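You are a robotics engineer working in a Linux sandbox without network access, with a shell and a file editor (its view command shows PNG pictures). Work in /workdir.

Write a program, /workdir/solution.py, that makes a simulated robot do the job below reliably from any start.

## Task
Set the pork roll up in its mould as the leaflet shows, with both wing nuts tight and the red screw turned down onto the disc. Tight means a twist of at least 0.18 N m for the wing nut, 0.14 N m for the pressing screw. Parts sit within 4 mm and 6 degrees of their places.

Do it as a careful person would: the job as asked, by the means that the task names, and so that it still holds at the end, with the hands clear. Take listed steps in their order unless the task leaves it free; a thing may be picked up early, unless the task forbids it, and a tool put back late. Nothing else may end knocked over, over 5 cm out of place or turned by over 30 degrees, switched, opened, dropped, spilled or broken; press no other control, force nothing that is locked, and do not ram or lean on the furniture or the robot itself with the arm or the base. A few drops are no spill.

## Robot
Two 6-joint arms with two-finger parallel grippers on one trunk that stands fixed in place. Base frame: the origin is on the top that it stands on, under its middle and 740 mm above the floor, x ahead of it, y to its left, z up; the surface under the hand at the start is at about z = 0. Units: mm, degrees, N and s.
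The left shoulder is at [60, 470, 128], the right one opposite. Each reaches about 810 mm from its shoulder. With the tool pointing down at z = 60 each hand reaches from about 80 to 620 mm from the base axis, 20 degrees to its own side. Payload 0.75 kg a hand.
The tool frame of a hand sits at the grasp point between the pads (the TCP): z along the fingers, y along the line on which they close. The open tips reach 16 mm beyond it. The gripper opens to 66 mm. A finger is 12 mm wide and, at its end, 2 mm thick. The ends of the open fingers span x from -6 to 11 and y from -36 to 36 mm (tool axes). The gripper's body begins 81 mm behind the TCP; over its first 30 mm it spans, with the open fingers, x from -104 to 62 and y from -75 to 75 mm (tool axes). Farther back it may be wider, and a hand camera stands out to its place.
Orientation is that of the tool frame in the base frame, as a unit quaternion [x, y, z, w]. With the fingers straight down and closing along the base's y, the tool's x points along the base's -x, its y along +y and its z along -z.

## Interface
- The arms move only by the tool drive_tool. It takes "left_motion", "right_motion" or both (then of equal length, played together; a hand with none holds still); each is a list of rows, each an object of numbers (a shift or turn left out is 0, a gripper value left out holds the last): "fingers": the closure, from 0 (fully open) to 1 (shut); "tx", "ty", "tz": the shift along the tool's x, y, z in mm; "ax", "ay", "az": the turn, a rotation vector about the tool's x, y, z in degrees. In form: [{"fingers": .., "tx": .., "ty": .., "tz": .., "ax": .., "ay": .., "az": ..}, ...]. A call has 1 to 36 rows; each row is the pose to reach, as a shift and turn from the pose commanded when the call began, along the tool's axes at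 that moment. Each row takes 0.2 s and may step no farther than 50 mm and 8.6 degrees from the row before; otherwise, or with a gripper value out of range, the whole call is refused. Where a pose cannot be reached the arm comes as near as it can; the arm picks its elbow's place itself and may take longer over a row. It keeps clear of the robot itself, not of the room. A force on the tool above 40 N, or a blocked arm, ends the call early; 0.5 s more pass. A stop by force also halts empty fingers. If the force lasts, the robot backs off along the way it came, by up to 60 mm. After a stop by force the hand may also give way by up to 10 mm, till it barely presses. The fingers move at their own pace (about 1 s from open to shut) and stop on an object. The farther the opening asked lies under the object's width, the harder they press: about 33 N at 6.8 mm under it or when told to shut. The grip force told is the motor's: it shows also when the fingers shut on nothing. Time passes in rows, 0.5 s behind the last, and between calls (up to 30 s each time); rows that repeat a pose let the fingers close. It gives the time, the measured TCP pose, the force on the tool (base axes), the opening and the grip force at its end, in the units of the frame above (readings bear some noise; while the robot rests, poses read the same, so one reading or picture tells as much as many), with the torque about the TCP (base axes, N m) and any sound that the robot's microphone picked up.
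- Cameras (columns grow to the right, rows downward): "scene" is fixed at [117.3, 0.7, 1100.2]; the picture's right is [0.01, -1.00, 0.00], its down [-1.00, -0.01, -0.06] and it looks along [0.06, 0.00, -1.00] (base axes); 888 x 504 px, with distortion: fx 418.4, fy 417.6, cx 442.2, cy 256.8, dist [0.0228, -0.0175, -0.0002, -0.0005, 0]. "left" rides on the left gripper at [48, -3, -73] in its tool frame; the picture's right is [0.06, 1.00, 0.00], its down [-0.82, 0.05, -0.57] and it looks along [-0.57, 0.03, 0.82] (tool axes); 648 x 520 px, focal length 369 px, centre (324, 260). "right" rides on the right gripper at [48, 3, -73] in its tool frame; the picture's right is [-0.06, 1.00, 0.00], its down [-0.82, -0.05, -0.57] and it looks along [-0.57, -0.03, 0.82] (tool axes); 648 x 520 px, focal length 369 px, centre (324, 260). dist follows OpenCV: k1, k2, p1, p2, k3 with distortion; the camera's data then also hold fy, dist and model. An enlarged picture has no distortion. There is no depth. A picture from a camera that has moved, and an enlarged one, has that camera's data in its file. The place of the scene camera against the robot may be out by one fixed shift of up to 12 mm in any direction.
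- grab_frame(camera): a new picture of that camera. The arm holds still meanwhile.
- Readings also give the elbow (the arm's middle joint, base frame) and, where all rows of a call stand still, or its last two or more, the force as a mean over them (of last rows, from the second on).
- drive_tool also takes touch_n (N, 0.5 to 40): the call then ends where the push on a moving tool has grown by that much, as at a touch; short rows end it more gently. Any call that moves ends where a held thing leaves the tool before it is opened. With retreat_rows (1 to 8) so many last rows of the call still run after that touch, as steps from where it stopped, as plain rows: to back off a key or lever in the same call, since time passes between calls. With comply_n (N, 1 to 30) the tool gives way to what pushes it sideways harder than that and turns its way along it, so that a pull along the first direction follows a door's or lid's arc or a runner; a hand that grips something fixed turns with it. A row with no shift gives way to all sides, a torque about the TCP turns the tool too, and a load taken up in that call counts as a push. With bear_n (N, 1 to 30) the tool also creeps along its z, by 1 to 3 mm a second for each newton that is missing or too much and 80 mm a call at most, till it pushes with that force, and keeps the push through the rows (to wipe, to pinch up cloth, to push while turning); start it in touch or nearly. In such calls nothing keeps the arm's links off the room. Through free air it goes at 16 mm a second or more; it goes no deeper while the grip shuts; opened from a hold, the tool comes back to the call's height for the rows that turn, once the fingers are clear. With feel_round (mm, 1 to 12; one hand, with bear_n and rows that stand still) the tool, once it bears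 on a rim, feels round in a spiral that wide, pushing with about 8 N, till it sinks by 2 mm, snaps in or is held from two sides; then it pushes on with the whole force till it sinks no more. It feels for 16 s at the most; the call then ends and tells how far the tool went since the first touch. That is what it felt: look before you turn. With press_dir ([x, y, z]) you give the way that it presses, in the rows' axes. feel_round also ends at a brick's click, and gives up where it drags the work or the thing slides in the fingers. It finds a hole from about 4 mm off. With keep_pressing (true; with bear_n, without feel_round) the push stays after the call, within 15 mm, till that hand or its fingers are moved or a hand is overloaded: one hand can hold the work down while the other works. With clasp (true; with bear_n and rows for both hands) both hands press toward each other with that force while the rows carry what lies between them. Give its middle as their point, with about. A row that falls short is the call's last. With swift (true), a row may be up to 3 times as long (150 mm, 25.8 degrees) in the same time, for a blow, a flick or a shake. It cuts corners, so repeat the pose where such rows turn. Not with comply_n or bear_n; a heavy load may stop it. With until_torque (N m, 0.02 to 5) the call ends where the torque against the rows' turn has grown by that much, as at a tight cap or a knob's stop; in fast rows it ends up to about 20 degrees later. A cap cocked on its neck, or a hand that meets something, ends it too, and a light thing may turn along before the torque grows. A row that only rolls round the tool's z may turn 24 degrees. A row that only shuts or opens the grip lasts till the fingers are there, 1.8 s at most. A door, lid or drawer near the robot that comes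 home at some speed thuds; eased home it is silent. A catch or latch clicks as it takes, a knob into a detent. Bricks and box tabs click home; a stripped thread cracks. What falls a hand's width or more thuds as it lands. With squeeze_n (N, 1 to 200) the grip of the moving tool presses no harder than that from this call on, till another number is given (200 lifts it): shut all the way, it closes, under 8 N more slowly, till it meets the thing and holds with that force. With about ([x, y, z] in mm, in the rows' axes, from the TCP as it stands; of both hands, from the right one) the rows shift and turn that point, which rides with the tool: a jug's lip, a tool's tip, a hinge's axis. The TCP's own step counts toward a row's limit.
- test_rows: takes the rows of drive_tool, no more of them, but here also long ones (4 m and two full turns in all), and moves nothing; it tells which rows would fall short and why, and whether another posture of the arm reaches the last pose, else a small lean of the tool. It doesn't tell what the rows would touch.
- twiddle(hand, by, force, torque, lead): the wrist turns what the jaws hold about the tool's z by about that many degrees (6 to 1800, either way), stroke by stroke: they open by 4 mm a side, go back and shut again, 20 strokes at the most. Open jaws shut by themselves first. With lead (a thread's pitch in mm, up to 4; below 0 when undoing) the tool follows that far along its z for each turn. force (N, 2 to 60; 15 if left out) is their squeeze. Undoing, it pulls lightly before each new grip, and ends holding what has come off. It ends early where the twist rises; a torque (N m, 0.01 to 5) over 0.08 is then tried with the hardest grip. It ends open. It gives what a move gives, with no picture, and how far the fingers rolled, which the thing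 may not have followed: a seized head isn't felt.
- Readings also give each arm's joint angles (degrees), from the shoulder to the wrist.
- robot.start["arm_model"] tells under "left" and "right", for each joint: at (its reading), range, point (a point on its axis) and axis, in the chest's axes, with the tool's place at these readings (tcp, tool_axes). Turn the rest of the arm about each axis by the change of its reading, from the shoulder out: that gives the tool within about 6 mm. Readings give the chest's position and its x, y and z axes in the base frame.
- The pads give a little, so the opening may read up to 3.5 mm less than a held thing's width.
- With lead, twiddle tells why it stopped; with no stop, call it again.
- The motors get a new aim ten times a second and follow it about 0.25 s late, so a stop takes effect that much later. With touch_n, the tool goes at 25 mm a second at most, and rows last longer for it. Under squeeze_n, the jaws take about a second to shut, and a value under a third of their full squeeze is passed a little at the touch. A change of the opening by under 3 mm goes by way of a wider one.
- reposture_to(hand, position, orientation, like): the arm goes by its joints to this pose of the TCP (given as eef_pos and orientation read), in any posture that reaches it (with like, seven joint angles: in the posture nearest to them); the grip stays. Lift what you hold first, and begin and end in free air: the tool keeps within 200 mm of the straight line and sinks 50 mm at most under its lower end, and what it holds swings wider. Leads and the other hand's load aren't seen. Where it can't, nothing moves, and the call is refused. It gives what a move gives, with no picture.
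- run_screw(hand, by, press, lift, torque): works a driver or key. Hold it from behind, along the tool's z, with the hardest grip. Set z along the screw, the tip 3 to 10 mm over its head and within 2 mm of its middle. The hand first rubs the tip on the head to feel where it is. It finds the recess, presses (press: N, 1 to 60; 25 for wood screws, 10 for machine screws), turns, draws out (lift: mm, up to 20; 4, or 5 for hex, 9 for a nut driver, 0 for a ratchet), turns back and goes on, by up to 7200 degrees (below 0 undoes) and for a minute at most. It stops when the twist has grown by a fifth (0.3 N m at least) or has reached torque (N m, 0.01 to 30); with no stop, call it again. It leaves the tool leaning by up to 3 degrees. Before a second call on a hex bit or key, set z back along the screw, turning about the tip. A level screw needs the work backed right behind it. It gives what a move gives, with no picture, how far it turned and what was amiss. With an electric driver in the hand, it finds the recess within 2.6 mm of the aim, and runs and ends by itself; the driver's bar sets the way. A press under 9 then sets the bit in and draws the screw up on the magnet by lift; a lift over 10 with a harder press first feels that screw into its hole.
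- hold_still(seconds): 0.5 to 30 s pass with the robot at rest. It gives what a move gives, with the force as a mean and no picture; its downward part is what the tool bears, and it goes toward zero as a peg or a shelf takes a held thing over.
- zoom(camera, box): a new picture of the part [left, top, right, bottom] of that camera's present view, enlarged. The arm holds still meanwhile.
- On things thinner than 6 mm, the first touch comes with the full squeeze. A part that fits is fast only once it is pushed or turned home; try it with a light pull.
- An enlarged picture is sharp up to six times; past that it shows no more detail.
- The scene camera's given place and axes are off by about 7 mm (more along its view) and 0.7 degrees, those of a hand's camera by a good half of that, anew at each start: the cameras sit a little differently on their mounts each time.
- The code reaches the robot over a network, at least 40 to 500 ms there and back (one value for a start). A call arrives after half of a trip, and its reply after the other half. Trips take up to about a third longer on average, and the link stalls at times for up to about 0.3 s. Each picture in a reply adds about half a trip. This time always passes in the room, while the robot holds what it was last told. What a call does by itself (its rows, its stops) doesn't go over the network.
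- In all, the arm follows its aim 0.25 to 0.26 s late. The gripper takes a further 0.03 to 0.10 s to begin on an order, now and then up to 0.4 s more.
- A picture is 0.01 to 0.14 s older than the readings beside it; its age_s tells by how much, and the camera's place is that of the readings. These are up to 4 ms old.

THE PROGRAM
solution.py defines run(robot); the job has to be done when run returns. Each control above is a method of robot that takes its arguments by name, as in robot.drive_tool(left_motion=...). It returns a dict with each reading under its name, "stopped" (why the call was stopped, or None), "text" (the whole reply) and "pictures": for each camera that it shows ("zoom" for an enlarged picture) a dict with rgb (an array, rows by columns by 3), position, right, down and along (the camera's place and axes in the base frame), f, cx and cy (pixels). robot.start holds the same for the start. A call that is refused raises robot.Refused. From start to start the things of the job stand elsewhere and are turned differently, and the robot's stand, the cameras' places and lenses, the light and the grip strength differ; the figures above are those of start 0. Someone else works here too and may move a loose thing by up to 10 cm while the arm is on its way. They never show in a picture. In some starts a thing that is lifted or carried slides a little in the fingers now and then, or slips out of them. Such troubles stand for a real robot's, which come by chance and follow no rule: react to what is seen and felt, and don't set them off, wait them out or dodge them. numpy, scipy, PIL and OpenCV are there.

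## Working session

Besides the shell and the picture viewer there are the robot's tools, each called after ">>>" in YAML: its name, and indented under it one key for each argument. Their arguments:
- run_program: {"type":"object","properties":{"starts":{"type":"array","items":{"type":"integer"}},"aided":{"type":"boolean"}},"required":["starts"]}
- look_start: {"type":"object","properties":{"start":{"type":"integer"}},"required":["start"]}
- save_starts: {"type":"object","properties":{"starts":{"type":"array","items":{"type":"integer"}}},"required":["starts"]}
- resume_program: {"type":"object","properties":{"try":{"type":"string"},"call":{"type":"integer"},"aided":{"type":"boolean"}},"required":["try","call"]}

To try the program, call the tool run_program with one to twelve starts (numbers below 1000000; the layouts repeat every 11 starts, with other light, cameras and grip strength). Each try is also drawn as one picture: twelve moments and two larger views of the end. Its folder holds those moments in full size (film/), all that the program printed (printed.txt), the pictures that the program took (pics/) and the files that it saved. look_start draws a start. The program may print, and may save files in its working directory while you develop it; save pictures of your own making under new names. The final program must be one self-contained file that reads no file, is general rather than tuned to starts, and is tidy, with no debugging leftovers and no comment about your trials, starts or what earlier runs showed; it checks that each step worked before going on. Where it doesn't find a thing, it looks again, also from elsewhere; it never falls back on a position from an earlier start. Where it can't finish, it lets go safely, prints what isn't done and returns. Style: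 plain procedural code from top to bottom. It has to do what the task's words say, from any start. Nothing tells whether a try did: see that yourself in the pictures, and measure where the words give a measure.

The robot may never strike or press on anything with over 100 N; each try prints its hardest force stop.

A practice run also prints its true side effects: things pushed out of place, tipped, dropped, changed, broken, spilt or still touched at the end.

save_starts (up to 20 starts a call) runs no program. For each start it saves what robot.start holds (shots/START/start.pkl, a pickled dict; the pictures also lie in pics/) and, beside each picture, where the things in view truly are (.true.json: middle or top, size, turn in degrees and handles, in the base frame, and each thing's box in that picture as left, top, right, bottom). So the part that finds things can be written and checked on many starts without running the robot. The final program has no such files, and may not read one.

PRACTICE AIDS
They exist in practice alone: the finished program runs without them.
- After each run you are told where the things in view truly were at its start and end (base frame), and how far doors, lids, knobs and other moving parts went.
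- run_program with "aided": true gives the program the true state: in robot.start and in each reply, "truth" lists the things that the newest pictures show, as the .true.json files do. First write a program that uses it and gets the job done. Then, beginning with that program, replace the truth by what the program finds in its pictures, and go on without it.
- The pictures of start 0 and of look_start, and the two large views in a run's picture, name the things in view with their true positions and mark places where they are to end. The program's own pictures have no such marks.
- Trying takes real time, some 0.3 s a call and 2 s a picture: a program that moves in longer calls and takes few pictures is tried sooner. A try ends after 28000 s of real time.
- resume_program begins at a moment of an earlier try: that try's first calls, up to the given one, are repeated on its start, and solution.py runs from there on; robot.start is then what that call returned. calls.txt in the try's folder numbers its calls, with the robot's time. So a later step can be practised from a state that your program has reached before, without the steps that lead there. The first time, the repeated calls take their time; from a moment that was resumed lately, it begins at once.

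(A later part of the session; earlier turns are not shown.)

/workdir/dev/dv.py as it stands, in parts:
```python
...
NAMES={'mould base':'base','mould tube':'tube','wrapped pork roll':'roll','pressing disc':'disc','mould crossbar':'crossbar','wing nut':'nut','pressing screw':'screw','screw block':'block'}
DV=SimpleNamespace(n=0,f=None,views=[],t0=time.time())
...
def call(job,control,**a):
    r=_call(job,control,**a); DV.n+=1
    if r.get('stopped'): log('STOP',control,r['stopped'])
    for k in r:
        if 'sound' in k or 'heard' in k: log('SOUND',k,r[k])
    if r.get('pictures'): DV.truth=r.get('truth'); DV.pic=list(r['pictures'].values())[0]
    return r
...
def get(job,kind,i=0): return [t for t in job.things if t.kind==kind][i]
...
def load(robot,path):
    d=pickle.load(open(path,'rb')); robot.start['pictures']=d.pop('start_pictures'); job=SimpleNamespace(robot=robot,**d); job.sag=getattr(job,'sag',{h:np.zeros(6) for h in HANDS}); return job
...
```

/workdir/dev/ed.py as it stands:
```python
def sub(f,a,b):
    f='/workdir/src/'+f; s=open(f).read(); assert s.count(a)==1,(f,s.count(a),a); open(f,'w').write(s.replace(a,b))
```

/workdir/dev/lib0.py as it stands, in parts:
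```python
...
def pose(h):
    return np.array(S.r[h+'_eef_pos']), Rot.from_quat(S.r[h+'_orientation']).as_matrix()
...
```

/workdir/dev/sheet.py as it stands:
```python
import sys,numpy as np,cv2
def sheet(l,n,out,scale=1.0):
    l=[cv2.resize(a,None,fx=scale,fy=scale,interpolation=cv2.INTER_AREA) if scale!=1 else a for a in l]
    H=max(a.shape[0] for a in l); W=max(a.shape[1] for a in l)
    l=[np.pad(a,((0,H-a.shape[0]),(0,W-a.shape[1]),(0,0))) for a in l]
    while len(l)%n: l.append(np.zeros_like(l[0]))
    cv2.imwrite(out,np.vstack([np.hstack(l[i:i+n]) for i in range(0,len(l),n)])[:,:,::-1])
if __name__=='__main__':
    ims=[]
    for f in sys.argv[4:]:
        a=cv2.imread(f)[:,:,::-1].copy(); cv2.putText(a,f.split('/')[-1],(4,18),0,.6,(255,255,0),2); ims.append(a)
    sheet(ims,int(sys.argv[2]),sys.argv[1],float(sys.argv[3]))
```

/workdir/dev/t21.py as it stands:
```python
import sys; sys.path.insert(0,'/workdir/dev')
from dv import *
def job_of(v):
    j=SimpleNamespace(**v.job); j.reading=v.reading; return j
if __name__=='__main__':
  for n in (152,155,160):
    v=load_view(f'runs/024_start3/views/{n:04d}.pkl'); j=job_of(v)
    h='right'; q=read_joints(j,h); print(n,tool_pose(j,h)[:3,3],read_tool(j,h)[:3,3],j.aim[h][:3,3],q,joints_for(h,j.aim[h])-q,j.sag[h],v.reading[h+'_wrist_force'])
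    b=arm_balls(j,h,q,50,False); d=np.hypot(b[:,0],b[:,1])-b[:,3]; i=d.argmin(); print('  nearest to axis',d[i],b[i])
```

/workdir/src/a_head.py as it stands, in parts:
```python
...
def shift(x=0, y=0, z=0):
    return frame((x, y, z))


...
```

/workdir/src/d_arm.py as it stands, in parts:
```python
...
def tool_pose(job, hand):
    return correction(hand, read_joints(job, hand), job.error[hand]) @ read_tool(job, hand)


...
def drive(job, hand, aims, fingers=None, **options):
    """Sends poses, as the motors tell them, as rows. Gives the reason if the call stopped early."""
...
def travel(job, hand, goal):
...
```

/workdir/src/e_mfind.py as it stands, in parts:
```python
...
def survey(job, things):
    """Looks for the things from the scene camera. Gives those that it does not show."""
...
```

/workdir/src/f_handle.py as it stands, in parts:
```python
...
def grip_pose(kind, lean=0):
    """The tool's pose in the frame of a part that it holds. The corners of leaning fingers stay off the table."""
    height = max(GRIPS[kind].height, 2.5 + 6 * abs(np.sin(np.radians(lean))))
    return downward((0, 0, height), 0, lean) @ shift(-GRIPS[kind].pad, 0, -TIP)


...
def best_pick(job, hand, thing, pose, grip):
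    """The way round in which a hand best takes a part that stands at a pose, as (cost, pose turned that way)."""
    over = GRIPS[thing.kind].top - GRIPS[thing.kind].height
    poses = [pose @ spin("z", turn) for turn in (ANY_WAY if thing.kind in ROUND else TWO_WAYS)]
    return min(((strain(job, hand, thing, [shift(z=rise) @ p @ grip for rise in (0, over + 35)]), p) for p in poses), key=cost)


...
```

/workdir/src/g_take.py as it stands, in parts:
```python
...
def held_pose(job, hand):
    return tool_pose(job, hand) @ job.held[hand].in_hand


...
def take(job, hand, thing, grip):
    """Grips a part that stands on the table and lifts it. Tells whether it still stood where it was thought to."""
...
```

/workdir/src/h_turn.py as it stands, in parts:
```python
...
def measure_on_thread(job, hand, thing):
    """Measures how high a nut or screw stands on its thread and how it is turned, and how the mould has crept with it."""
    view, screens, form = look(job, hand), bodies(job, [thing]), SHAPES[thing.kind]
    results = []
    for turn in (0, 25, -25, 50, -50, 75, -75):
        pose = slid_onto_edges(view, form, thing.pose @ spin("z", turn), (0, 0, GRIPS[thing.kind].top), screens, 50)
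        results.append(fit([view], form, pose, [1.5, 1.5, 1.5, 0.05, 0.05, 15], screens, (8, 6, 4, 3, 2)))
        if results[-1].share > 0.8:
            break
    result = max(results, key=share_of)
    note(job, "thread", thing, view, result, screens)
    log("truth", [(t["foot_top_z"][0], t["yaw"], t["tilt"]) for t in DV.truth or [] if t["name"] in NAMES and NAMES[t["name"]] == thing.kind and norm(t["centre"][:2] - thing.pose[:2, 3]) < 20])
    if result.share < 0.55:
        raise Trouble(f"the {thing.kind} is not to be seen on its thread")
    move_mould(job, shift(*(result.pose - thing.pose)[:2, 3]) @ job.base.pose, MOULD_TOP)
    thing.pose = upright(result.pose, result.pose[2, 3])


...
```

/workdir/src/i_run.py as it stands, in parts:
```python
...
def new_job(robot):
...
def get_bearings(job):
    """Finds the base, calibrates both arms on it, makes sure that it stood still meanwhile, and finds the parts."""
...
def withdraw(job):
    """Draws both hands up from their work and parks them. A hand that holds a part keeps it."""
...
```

```bash
cd /workdir; cat > dev/t22.py <<'EOF'
import sys; sys.path.insert(0,'/workdir/dev')
from dv import *
from t21 import job_of
for d,kind,lo,hi in (('028_start3','disc',109,170),('028_start5','crossbar',131,170),('028_start5','screw',600,642),('028_start20','disc',90,112),('028_start21','disc',90,108)):
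    last=None
    for f in sorted(glob.glob(f'runs/{d}/views/*.pkl')):
        n=int(f[-8:-4])
        if lo<=n<=hi:
            v=SimpleNamespace(**pickle.load(open(f,'rb')))
            t=[(t['centre'],t['yaw'],t['tilt']) for t in v.truth if NAMES.get(t['name'])==kind]
            if t and t!=last: print(d,n,v.camera,v.reading['clock'],t); last=t
EOF
python3 dev/t22.py; R=runs/028_start5/fits; python3 dev/sheet.py v/a.png 3 0.7 $R/0154_m* $R/0641_m* runs/028_start3/fits/0717* runs/028_start21/fits/0357_sits_nut* runs/028_start20/fits/0120_in* runs/028_start3/fits/0165_m*; grep -E "^\[(70[89]|71[0-7])\]" runs/028_start3/log.txt | cut -c1-190
```

```text
028_start3 109 left 230.7 [([329.0, 401.0, 13.0], -76.0, 0)]
028_start3 121 left 248.0 [([329.0, 402.0, 13.0], -76.0, 0)]
028_start3 123 left 250.4 [([327.0, 403.0, 37.0], -76.0, 1)]
028_start3 130 left 267.9 [([330.0, 168.0, 13.0], -116.0, 0)]
028_start3 148 left 308.2 [([331.0, 169.0, 13.0], -116.0, 0)]
028_start3 150 left 310.7 [([328.0, 172.0, 36.0], -116.0, 1)]
028_start3 158 left 328.2 [([331.0, 153.0, 13.0], -115.0, 0)]
028_start3 165 left 352.8 [([347.0, 84.0, 13.0], -114.0, 0)]
028_start5 131 right 299.1 [([162.0, -197.0, 5.0], -116.0, 0)]
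028_start5 137 right 309.4 [([163.0, -198.0, 5.0], -116.0, 0)]
028_start5 139 right 312.1 [([161.0, -202.0, 28.0], -116.0, 1)]
028_start5 147 left 329.5 [([158.0, -195.0, 5.0], -121.0, 0)]
028_start5 154 right 354.4 [([242.0, -218.0, 5.0], -123.0, 0)]
028_start5 601 right 1208.1 [([261.0, -351.0, 44.0], -94.0, 1)]
028_start5 609 left 1226.7 [([263.0, -351.0, 44.0], -87.0, 0)]
028_start5 624 right 1257.6 [([263.0, -351.0, 44.0], -88.0, 1)]
028_start5 626 right 1261.1 [([261.0, -352.0, 94.0], -88.0, 1)]
028_start5 634 left 1280.1 [([312.0, -416.0, 7.0], 149.0, 88)]
028_start20 91 left 175.0 [([219.0, 327.0, 13.0], -90.0, 0)]
028_start20 104 left 204.7 [([278.0, 339.0, 13.0], -89.0, 0)]
028_start20 107 left 208.3 [([299.0, 343.0, 13.0], -89.0, 0)]
028_start21 95 left 191.6 [([311.0, 422.0, 13.0], -99.0, 0)]
028_start21 98 left 198.6 [([301.0, 370.0, 13.0], -100.0, 0)]
028_start21 101 left 201.9 [([301.0, 368.0, 13.0], -100.0, 0)]
028_start21 107 left 210.7 [([301.0, 367.0, 13.0], -100.0, 0)]
[710] thread screw view 710 share 1.00 93 moved [ 0.67 -0.12 -0.49 -0.    0.    0.4 ] at [238.72  43.24 153.98] tilt 0.00
[710] truth [(154.0, -23.0, 0)]
[710] mould moved [ 0.58 -0.37  0.  ] 0.00
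[712] ready left pos [238.48  43.24 226.63] off [-0.24 -0.   -0.65] [ 0.11 -0.11 -0.33] F [  4.5 -11.8   5.1] T [0.08 0.07 0.01] open 65.6 0.0 q6 45.1
[714] rolled 200 left pos [237.53  43.91 225.28]  F [  4.1 -11.8   0.2] T [0.06 0.31 0.05] open 14.0 32.8 q6 -154.4
[717] thread screw view 717 share 0.28 89 moved [ 0.25 -2.65  0.18 -0.    0.   19.79] at [237.12  41.11 152.5 ] tilt 0.00
[717] truth [(153.0, 151.0, 0)]
[717] TROUBLE the screw is not to be seen on its thread
```

View /workdir/v/a.png

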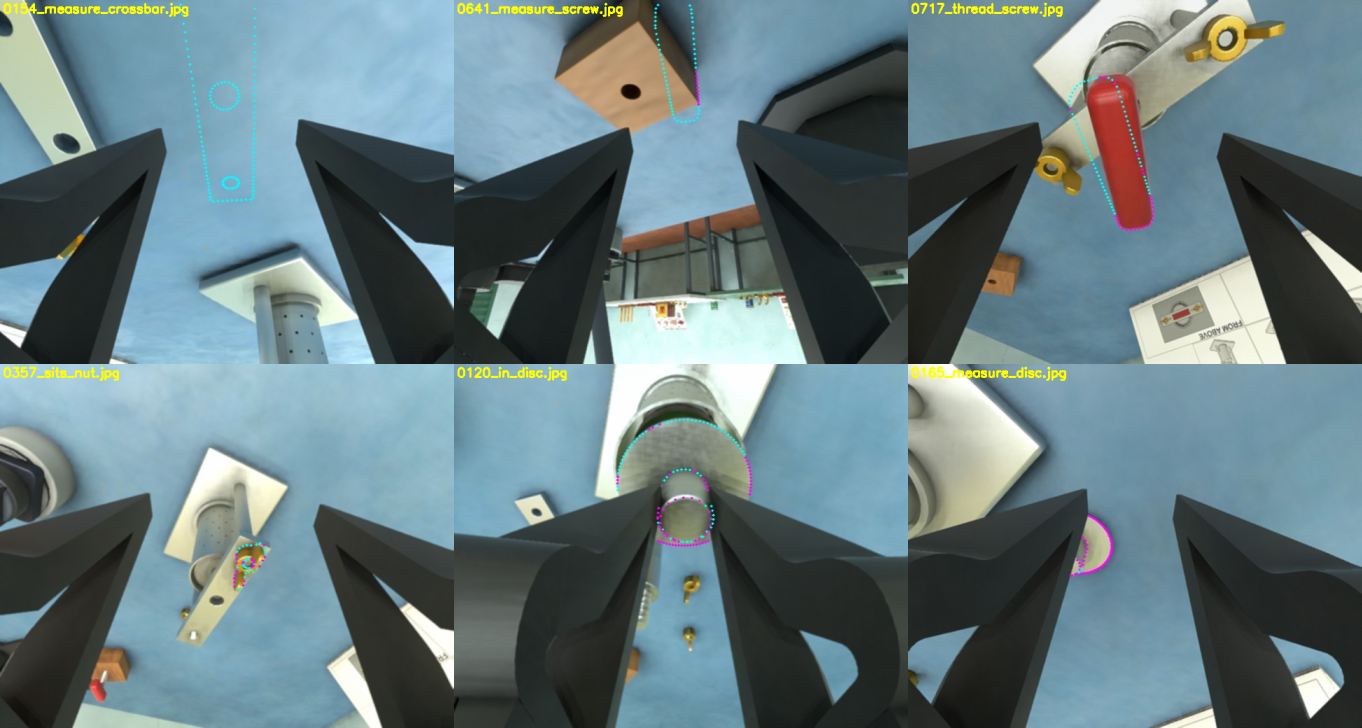

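```bash
cd /workdir; python3 - <<'EOF'
import sys; sys.path.insert(0,'dev')
from ed import sub
sub('h_turn.py','for turn in (0, 25, -25, 50, -50, 75, -75):','for turn in sorted(range(-80, 91, 10), key=abs):')
EOF
cat >> dev/dv.py <<'EOF'
def drop(job,thing,height,dice,to=None):
    """dev only: takes a part, carries it and lets it go on the way"""
    opts=[(best_pick(job,h,thing,thing.pose,grip_pose(thing.kind,l)),h,l) for h in HANDS for l in (0,-15,15)]
    (c,pose),h,l=min(opts,key=lambda o:o[0][0]+abs(o[2])/4)
    thing.pose=pose
    if not take(job,h,thing,grip_pose(thing.kind,l)): return False
    T=tool_pose(job,h); to=np.array([dice.uniform(300,380),SIDE[h]*dice.uniform(200,300)]) if to is None else np.array(to)
    a=dice.uniform(0,6.28); d=np.array([np.cos(a),np.sin(a),dice.uniform(0,1)]); d/=norm(d)
    goal=shift(*(np.r_[to,height]-held_pose(job,h)[:3,3]-d*75))@T; goal=shift(z=max(0,20-(goal@thing.in_hand)[2,3]))@goal
    travel(job,h,goal)
    w=GRIPS[thing.kind].width
    drive(job,h,[shift(*(d*25*k))@job.aim[h] for k in range(1,6)],[0]+[min(66,w+25)]*4)
    job.held[h]=None; thing.pose=None; withdraw(job)
    return True
def truth_of(job,kind):
    call(job,'grab_frame',camera='scene'); return [(t['centre'],t['yaw'],t['tilt']) for t in DV.truth if NAMES.get(t['name'])==kind]
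EOF
cat > solution.py <<'EOF'
import sys; sys.path.insert(0,'/workdir/dev')
from dv import *
def run(robot):
    job=new_job(robot); get_bearings(job); dice=np.random.default_rng(int(job.parts[0].pose[0,3]))
    for th in job.parts[4:6]+job.parts[:4]+job.parts[6:]:
        for k in range(4 if th.kind=='nut' else 2):
            H=dice.uniform(50,190)
            try:
                to={'nut':(360,-120) if th is job.parts[4] else (230,-230),'tube':(420,120),'roll':(250,330),'disc':(420,330),'crossbar':(400,-260),'screw':(330,-300)}[th.kind]
                if not drop(job,th,H,dice,to): continue
            except Trouble as e: print(e); withdraw(job)
            t=truth_of(job,th.kind); t=[min(t,key=lambda t:norm(np.subtract(t[0][:2],to)))] if t else t; print(th.kind,'%.0f'%H,t)
            if not t or t[0][2]>5 or survey(job,[th]): break
    survey(job,[])
EOF
```

```text
(no output)
```

>>> run_program:
  starts: [0,1,2]
  aided: true

```text
start 0: the program ran to its end; ended at 679 s after 328 calls; force stops 0; side effects: gio roll was dropped, not set down; gio bar was dropped, not set down; picture: runs/029_start0/film.png
truly, at the start (base frame, mm): mould tube middle [361.0, 149.0, 55.0], turned -126.0 degrees; wrapped pork roll middle [143.0, 337.0, 50.0], turned -74.0 degrees; pressing disc middle [248.0, 297.0, 13.0], turned -60.0 degrees; mould crossbar middle [333.0, -76.0, 5.0], turned -85.0 degrees; wing nut middle [251.0, -142.0, 12.0], turned -112.0 degrees; wing nut middle [162.0, -237.0, 12.0], turned -79.0 degrees; pressing screw middle [193.0, -375.0, 44.0], turned -128.0 degrees; mould base middle [240.0, 40.0, 83.0], turned -90.0 degrees; screw block middle [193.0, -375.0, 18.0], turned -128.0 degrees; leaflet middle [706.0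, -51.0, 133.0], turned -91.0 degrees
truly, at the end (base frame, mm): mould tube middle [566.0, -136.0, 30.0], turned -28.0 degrees; wrapped pork roll middle [214.0, 462.0, 25.0], turned 6.0 degrees; pressing disc middle [369.0, 320.0, 13.0], turned -60.0 degrees; mould crossbar middle [336.0, -262.0, 16.0], turned -89.0 degrees; wing nut middle [284.0, -259.0, 12.0], turned -107.0 degrees; wing nut middle [350.0, -309.0, 9.0], turned -116.0 degrees; pressing screw middle [470.0, -170.0, 7.0], turned 34.0 degrees; screw block middle [193.0, -375.0, 18.0], turned -128.0 degrees
nut 183 [([346.0, -100.0, 22.0], -99.0, 0)]
the nut is not in the fingers
nut 180 [([337.0, -102.0, 22.0], -101.0, 0)]
nut 178 [([187.0, -216.0, 12.0], -86.0, 0)]
nut 111 [([239.0, -171.0, 12.0], -82.0, 0)]
nut 164 [([350.0, -310.0, 9.0], -114.0, 90)]
the left hand was stopped on its way: the arm fell short
tube 84 [([467.0, 179.0, 55.0], -127.0, 0)]
tube 117 [([330.0, 27.0, 35.0], -166.0, 84)]
roll 156 [([214.0, 462.0, 25.0], 6.0, 90)]
disc 120 [([442.0, 301.0, 13.0], -58.0, 0)]
crossbar 157 [([336.0, -262.0, 16.0], -89.0, 9)]
screw 59 [([470.0, -170.0, 7.0], 34.0, 88)]

start 1: the program ran to its end; ended at 537 s after 289 calls; force stops 0; side effects: none; picture: runs/029_start1/film.png
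truly, at the start (base frame, mm): mould tube middle [127.0, 236.0, 55.0], turned -84.0 degrees; wrapped pork roll middle [349.0, 295.0, 50.0], turned -63.0 degrees; pressing disc middle [217.0, 463.0, 13.0], turned -72.0 degrees; mould crossbar middle [91.0, -161.0, 5.0], turned -64.0 degrees; wing nut middle [243.0, -140.0, 12.0], turned -104.0 degrees; wing nut middle [215.0, -222.0, 12.0], turned -91.0 degrees; pressing screw middle [366.0, -249.0, 44.0], turned -112.0 degrees; mould base middle [240.0, 40.0, 83.0], turned -90.0 degrees; screw block middle [366.0, -249.0, 18.0], turned -112.0 degrees; leaflet middle [711.0, 171.0, 133.0], turned -91.0 degrees
truly, at the end (base frame, mm): mould tube middle [539.0, 265.0, 30.0], turned 6.0 degrees; wrapped pork roll middle [97.0, 278.0, 25.0], turned 66.0 degrees; pressing disc middle [399.0, 259.0, 15.0], turned -76.0 degrees; mould crossbar middle [388.0, -188.0, 5.0], turned -40.0 degrees; wing nut middle [285.0, -60.0, 10.0], turned -123.0 degrees; wing nut middle [337.0, -174.0, 9.0], turned -20.0 degrees; pressing screw middle [357.0, -366.0, 7.0], turned -105.0 degrees; screw block middle [366.0, -252.0, 18.0], turned -112.0 degrees
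nut 141 [([285.0, -60.0, 10.0], -123.0, 81)]
nut 71 [([190.0, -253.0, 12.0], -91.0, 0)]
nut 131 [([261.0, -195.0, 12.0], -92.0, 0)]
nut 160 [([316.0, -185.0, 9.0], -99.0, 90)]
tube 68 [([452.0, 256.0, 30.0], 6.0, 90)]
roll 182 [([97.0, 278.0, 25.0], 66.0, 90)]
disc 100 [([399.0, 259.0, 15.0], -76.0, 128)]
crossbar 139 [([429.0, -164.0, 5.0], -50.0, 0)]
crossbar 100 [([388.0, -188.0, 5.0], -40.0, 0)]
the right hand was stopped: stopped in row 10 (right hand): the held thing left the tool; the commanded pose is now the measured one
screw 159 [([367.0, -251.0, 44.0], -115.0, 0)]
screw 162 [([357.0, -366.0, 7.0], -105.0, 88)]

start 2: the program crashed; ended at 255 s after 132 calls; force stops 0; side effects: none; picture: runs/029_start2/film.png
truly, at the start (base frame, mm): mould tube middle [319.0, 184.0, 55.0], turned -108.0 degrees; wrapped pork roll middle [192.0, 337.0, 50.0], turned -81.0 degrees; pressing disc middle [273.0, 343.0, 13.0], turned -105.0 degrees; mould crossbar middle [179.0, -195.0, 5.0], turned -100.0 degrees; wing nut middle [252.0, -103.0, 12.0], turned -54.0 degrees; wing nut middle [249.0, -283.0, 12.0], turned -89.0 degrees; pressing screw middle [336.0, -234.0, 44.0], turned -94.0 degrees; screw block middle [336.0, -234.0, 18.0], turned -94.0 degrees; mould base middle [240.0, 40.0, 83.0], turned -90.0 degrees; leaflet middle [691.0, 83.0, 133.0], turned -90.0 degrees
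truly, at the end (base frame, mm): mould tube middle [446.0, 261.0, 30.0], turned -18.0 degrees; wrapped pork roll middle [192.0, 337.0, 50.0], turned -81.0 degrees; pressing disc middle [273.0, 343.0, 13.0], turned -105.0 degrees; mould crossbar middle [179.0, -195.0, 5.0], turned -100.0 degrees; wing nut middle [232.0, -195.0, 8.0], turned -56.0 degrees; wing nut middle [349.0, -103.0, 9.0], turned -51.0 degrees; pressing screw middle [336.0, -234.0, 44.0], turned -94.0 degrees; mould base middle [240.0, 40.0, 83.0], turned -90.0 degrees; leaflet middle [691.0, 83.0, 133.0], turned -90.0 degrees; screw block middle [336.0, -234.0, 18.0], turned -94.0 degrees
avel
    stopped = follow(job, hand, way[1:])
  File "/workdir/src/d_arm.py", line 164, in follow
    stopped = drive(job, hand, rows + rows[-1:], **options)
  File "/workdir/src/d_arm.py", line 139, in drive
    stopped = call(job, "drive_tool", **{hand + "_motion": rows}, **options)["stopped"]
              ~~~~^^^^^^^^^^^^^^^^^^^^^^^^^^^^^^^^^^^^^^^^^^^^^^^^^^^^^^^^^^
  File "/workdir/dev/dv.py", line 23, in call
    r=_call(job,control,**a); DV.n+=1
  File "/workdir/src/d_arm.py", line 128, in call
    raise Trouble(f"the robot refused a call: {refusal}") from refusal
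dv.Trouble: the robot refused a call: row 1 steps farther than a row can; nothing moved

During handling of the above exception, another exception occurred:

Traceback (most recent call last):
  File "/workdir/src/d_arm.py", line 126, in call
    reply = getattr(job.robot, control)(**arguments)
Refused: row 1 steps farther than a row can; nothing moved

The above exception was the direct cause of the following exception:

Traceback (most recent call last):
  File "solution.py", line 11, in run
    except Trouble as e: print(e); withdraw(job)
                                   ~~~~~~~~^^^^^
  File "/workdir/src/i_run.py", line 68, in withdraw
    park(job, hand)
    ~~~~^^^^^^^^^^^
  File "/workdir/src/e_look.py", line 152, in park
    travel(job, hand, goal)
    ~~~~~~^^^^^^^^^^^^^^^^^
  File "/workdir/src/d_arm.py", line 232, in travel
    stopped = follow(job, hand, way[1:])
  File "/workdir/src/d_arm.py", line 164, in follow
    stopped = drive(job, hand, rows + rows[-1:], **options)
  File "/workdir/src/d_arm.py", line 139, in drive
    stopped = call(job, "drive_tool", **{hand + "_motion": rows}, **options)["stopped"]
              ~~~~^^^^^^^^^^^^^^^^^^^^^^^^^^^^^^^^^^^^^^^^^^^^^^^^^^^^^^^^^^
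  File "/workdir/dev/dv.py", line 23, in call
    r=_call(job,control,**a); DV.n+=1
  File "/workdir/src/d_arm.py", line 128, in call
    raise Trouble(f"the robot refused a call: {refusal}") from refusal
dv.Trouble: the robot refused a call: row 1 steps farther than a row can; nothing moved
```

```bash
cd /workdir; cat > dev/t23.py <<'EOF'
import sys; sys.path.insert(0,'/workdir/dev')
from dv import *
from sheet import sheet
ims=[]
for d in ('029_start0','029_start1'):
    fs=sorted(glob.glob(f'runs/{d}/views/*.pkl'))[-3:]
    for f in fs[::-1]: v=SimpleNamespace(**pickle.load(open(f,'rb'))); ims.append(v.image); print(f,v.camera,v.image.shape,v.f)
sheet([ims[i] for i in (0,2,3,5)],2,'v/a.png',0.9)
EOF
python3 dev/t23.py; grep -B8 -A3 "fell short" runs/029_start0/log.txt | head -20; tail -5 runs/029_start2/log.txt | cut -c1-160
```

```text
runs/029_start0/views/0328.pkl scene (505, 888, 3) 1082.5
runs/029_start0/views/0327.pkl scene (505, 888, 3) 1088.0
runs/029_start0/views/0326.pkl scene (505, 888, 3) 1088.0
runs/029_start1/views/0289.pkl scene (505, 888, 3) 1038.4
runs/029_start1/views/0288.pkl scene (505, 888, 3) 922.8
runs/029_start1/views/0287.pkl scene (505, 888, 3) 1259.6
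[124] in hand (kept 0.93) tube view 124 share 0.93 262 moved [-0.    0.01  0.   -0.11 -0.09  0.  ] at [312.13 185.98  20.32] tilt 0.95
[124] way left 18 60 2 1
[126] SOUND heard thud
[128] way left 18 60 2 1
[130] way left 18 60 2 1
```

View /workdir/v/a.png

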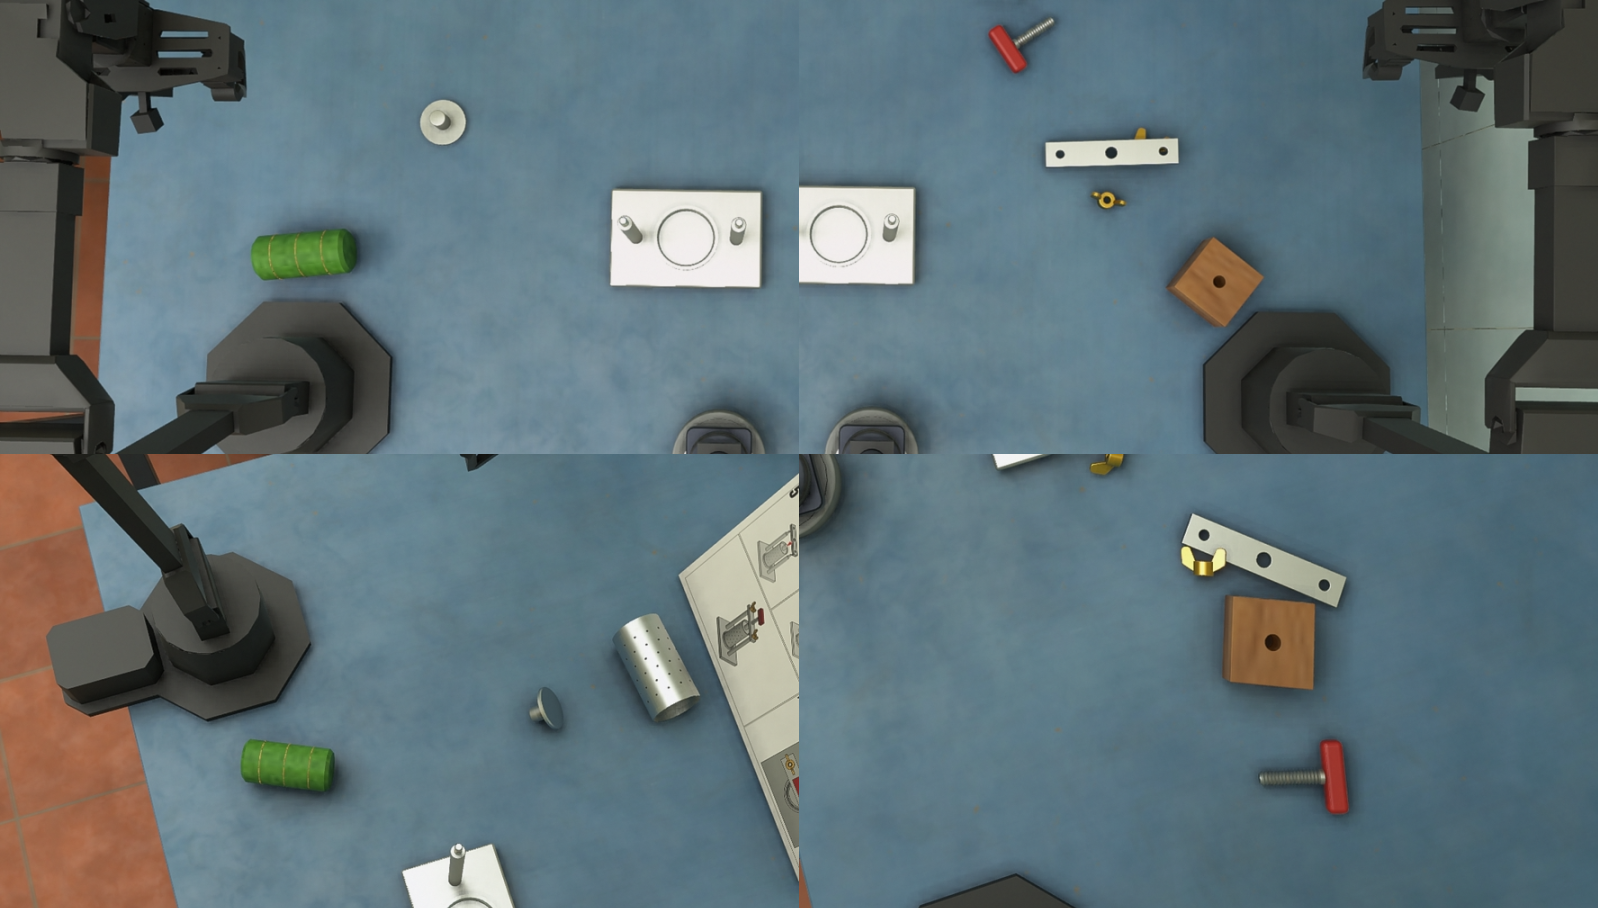

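```bash
cd /workdir; ls; wc -l src/*.py; cat src/a_head.py src/b_shapes.py src/b2_parts.py
```

```text
dev
old
pics
runs
shots
solution.py
src
start0
v
   78 src/a_head.py
   52 src/b2_parts.py
   48 src/b_shapes.py
  135 src/c_fit.py
  278 src/d_arm.py
  154 src/e_look.py
  125 src/e_mfind.py
  113 src/f_handle.py
   80 src/f_mould.py
  181 src/g_take.py
  118 src/h_turn.py
  119 src/i_run.py
 1481 total
"""Sets a pork roll up in its mould: tube, roll, disc, crossbar, wing nuts, pressing screw.

Units are mm and degrees. Poses are 4x4 matrices in the frame of the table; a part's own
frame has its origin in the middle of its foot, z up and x along its length.
"""
from functools import cache
from itertools import islice
from types import SimpleNamespace

import cv2
import numpy as np
from numpy.linalg import inv, norm
from scipy.optimize import least_squares
from scipy.sparse.csgraph import dijkstra
from scipy.spatial import ConvexHull
from scipy.spatial.transform import Rotation

HANDS = ("left", "right")
OTHER = {"left": "right", "right": "left"}
SIDE = {"left": 1, "right": -1}


# ---------------------------------------------------------------- poses

def frame(position=(0, 0, 0), axes=np.eye(3)):
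    pose = np.eye(4)
    pose[:3, :3], pose[:3, 3] = axes, position
    return pose


def shift(x=0, y=0, z=0):
    return frame((x, y, z))


def spin(axis, degrees):
    c, s = np.cos(np.radians(degrees)), np.sin(np.radians(degrees))
    i, j = {"x": (1, 2), "y": (2, 0), "z": (0, 1)}[axis]
    pose = np.eye(4)
    pose[i, i], pose[i, j], pose[j, i], pose[j, j] = c, -s, s, c
    return pose


def from_six(six):
    """The pose for a shift and a rotation vector."""
    return frame(six[:3], cv2.Rodrigues(np.radians(np.array(six[3:6], float)))[0])


def to_six(pose):
    return np.r_[pose[:3, 3], Rotation.from_matrix(pose[:3, :3]).as_rotvec(degrees=True)]


def carried(pose, points):
    return np.asarray(points, float) @ pose[:3, :3].T + pose[:3, 3]


def heading(vector):
    return np.degrees(np.arctan2(vector[1], vector[0]))


def wrapped(degrees, period=360):
    return (degrees + period / 2) % period - period / 2


def tilt(pose):
    """The angle between a pose's z and the vertical."""
    return np.degrees(np.arccos(np.clip(pose[2, 2], -1, 1)))


def upright(pose, height):
    """A pose stood upright with its foot at a height."""
    return shift(*pose[:2, 3], height) @ spin("z", heading(pose[:, 0]))


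def downward(position, yaw=0, lean=0):
    """A tool pose with the fingers down and the camera looking toward yaw."""
    return shift(*position) @ spin("z", yaw) @ spin("y", 180 + lean)


# ---------------------------------------------------------------- shapes

def solid(corners, tint=None, outline=True):
    """A convex body. Its tint weighs red, green and blue so that it stands out from its ground."""
    hull = ConvexHull(corners)
    return SimpleNamespace(corners=hull.points[hull.vertices], tint=tint, outline=outline,
                           low=hull.min_bound, high=hull.max_bound, planes=np.unique(hull.equations.round(5), axis=0))


def turned(profile, x=0, sides=40):
    """The corners of a round body from its (radius, height) pairs."""
    angles = np.arange(sides) * 2 * np.pi / sides
    return [(x + r * np.cos(a), r * np.sin(a), z) for r, z in profile for a in angles]


def box(half_x, half_y, low, high):
    return [(x, y, z) for x in (-half_x, half_x) for y in (-half_y, half_y) for z in (low, high)]


def rounded_box(half, radius):
    angles = np.radians([0, 30, 60, 90])
    ball = np.array([(np.cos(a) * np.cos(b), np.sin(a) * np.cos(b), np.sin(b)) for a in angles for b in angles])
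    corner = np.array(half) - radius + radius * ball
    return np.vstack([corner * signs for signs in box(1, 1, -1, 1)])


def circle(radius, z, x=0, count=36):
    """Points on a sharp edge, each with the edge's direction."""
    a = (np.arange(count) + 0.5) * 2 * np.pi / count
    return np.c_[x + radius * np.cos(a), radius * np.sin(a), 0 * a + z, -np.sin(a), np.cos(a), 0 * a]


def line(start, end, count):
    start, way = np.array(start, float), np.subtract(end, start)
    return np.c_[start + np.outer((np.arange(count) + 0.5) / count, way), np.tile(way / norm(way), (count, 1))]


def rectangle(half_x, half_y, z, spacing=4):
    corners = [(half_x, -half_y, z), (half_x, half_y, z), (-half_x, half_y, z), (-half_x, -half_y, z)]
    return np.vstack([line(corners[i - 1], corners[i], int(2 * (half_x, half_y)[i % 2] / spacing)) for i in range(4)])


def shape(solids, edges=(), tinted=()):
    """A thing's bodies and sharp edges. Tinted edges run anticlockwise round a face that is not blue."""
    rows = [np.c_[e, np.tile(tint, (len(e), 1))] for group, tint in ((edges, (0, 0, 0)), (tinted, NOT_BLUE)) for e in group]
    return SimpleNamespace(solids=solids, edges=np.vstack([np.zeros((0, 9)), *rows]))


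BRASS, RED, GREEN, NOT_BLUE = (0.6, 0.2, -1), (1, -1, 0), (0, 0.6, -1), (1.4, 0, -1.4)
POST_X, PLATE_TOP, SHOULDER, STUD_TOP = 56, 14, 147, 166
TUBE_LENGTH, ROLL_LENGTH, DISC_HEIGHT, BAR_HEIGHT, SCREW_FOOT = 110, 100, 26.7, 10, 8
ROUND = ("tube", "roll", "disc")


def wing(side):
    rim = [(7, 2.6), (18.2, 9.1), (19, 10.3), (19.3, 22), (18.2, 23.3), (13.2, 24.1), (12.1, 23.4), (7, 11.6)]
    return [(side * x, y, z) for x, z in rim for y in (-1.8, 1.8)]


SHAPES = {
    "base": shape(
        [solid(box(85, 55, 3, 12.7), outline=False), solid(turned([(36, 12), (36, 20)]), outline=False)]
        + [solid(turned([(7.4, 14), (7.4, 146.6)], x)) for x in (-POST_X, POST_X)]
        + [solid(turned([(3.9, 147), (3.9, 165), (3, 166)], x), outline=False) for x in (-POST_X, POST_X)],
        [circle(32.2, 21.5), circle(36, 21.5)]
        + [circle(r, z, x, 20) for x in (-POST_X, POST_X) for r, z in ((7.4, 146.65), (3, STUD_TOP))],
        [rectangle(85, 55, 12.7)]),
    "tube": shape([solid(turned([(29.5, 0), (29.5, TUBE_LENGTH)]))], [circle(28.25, TUBE_LENGTH, 0, 60), circle(29.5, TUBE_LENGTH, 0, 60)]),
    "roll": shape([solid(turned([(21, 0), (25, 4), (25, 96), (21, ROLL_LENGTH)]), GREEN)], [circle(21, ROLL_LENGTH)]),
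    "disc": shape([solid(turned([(25.7, 0), (25.7, 4.5)]), outline=False), solid(turned([(9, 4.5), (9, 25.7), (8.1, DISC_HEIGHT)]))],
                  [circle(8.1, DISC_HEIGHT, 0, 20)], [circle(25.7, 4.5, 0, 120)]),
    "crossbar": shape([solid(box(72, 14, 0, BAR_HEIGHT), outline=False)],
                      [rectangle(71.95, 13.85, BAR_HEIGHT, 3), circle(6.75, BAR_HEIGHT, 0, 24),
                       circle(5, BAR_HEIGHT, -POST_X, 20), circle(5, BAR_HEIGHT, POST_X, 20)]),
    "nut": shape([solid(turned([(8.5, 0), (9, 0.5), (9, 11.9), (8.5, 12.4)]), BRASS), solid(wing(1), BRASS), solid(wing(-1), BRASS)],
                 [circle(4.4, 12.4, 0, 20)]),
    "screw": shape([solid(turned([(6, 0), (6, 57)]), outline=False), solid(rounded_box((28.85, 7.25, 8.75), 4.5) + (0, 0, 63.3), RED)]),
    "block": shape([solid(turned([(50, 0), (50, 36)], sides=12))]),
}
TUBE_WALL = [solid(carried(spin("z", angle) @ shift(28.4), box(0.6, 7.7, 0, TUBE_LENGTH))) for angle in range(0, 360, 30)]


def finger_edges(opening):
    """The fingers' edges that a hand's own camera sees, in the tool frame."""
    edges = []
    for side in (1, -1):
        far, near, root, back, flank = [(x, side * (opening / 2 + y), z) for x, y, z in (
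            (-1.55, 0.08, 16.3), (8.37, 0.08, 16.3), (-22.1, 5.85, -40), (8.37, 1.97, 16.3), (13.65, 13.6, -10))]
        edges += [line(far, root, 40), line(far, near, 8)[1:-1], line(back, flank, 25)[1:]]
    return shape([], edges)


def finger_screens(opening, tool):
    """The bodies of the fingers, each with its place, as they block the view."""
    blade = [(x, y, 16.5) for x in (-1.6, 8.4) for y in (0, 2.1)] + [(x, y, -30) for x in (-18.5, 17.8) for y in (4.8, 23)]
    heel = [(x, y, z) for x, z in ((-19, -30), (18, -30), (30, -43), (32, -70), (-30, -70)) for y in (6, 27)]
    return [(solid(np.multiply(corners, (1, side, 1))), tool @ shift(y=side * opening / 2))
            for side in (1, -1) for corners in (blade, heel)]
```

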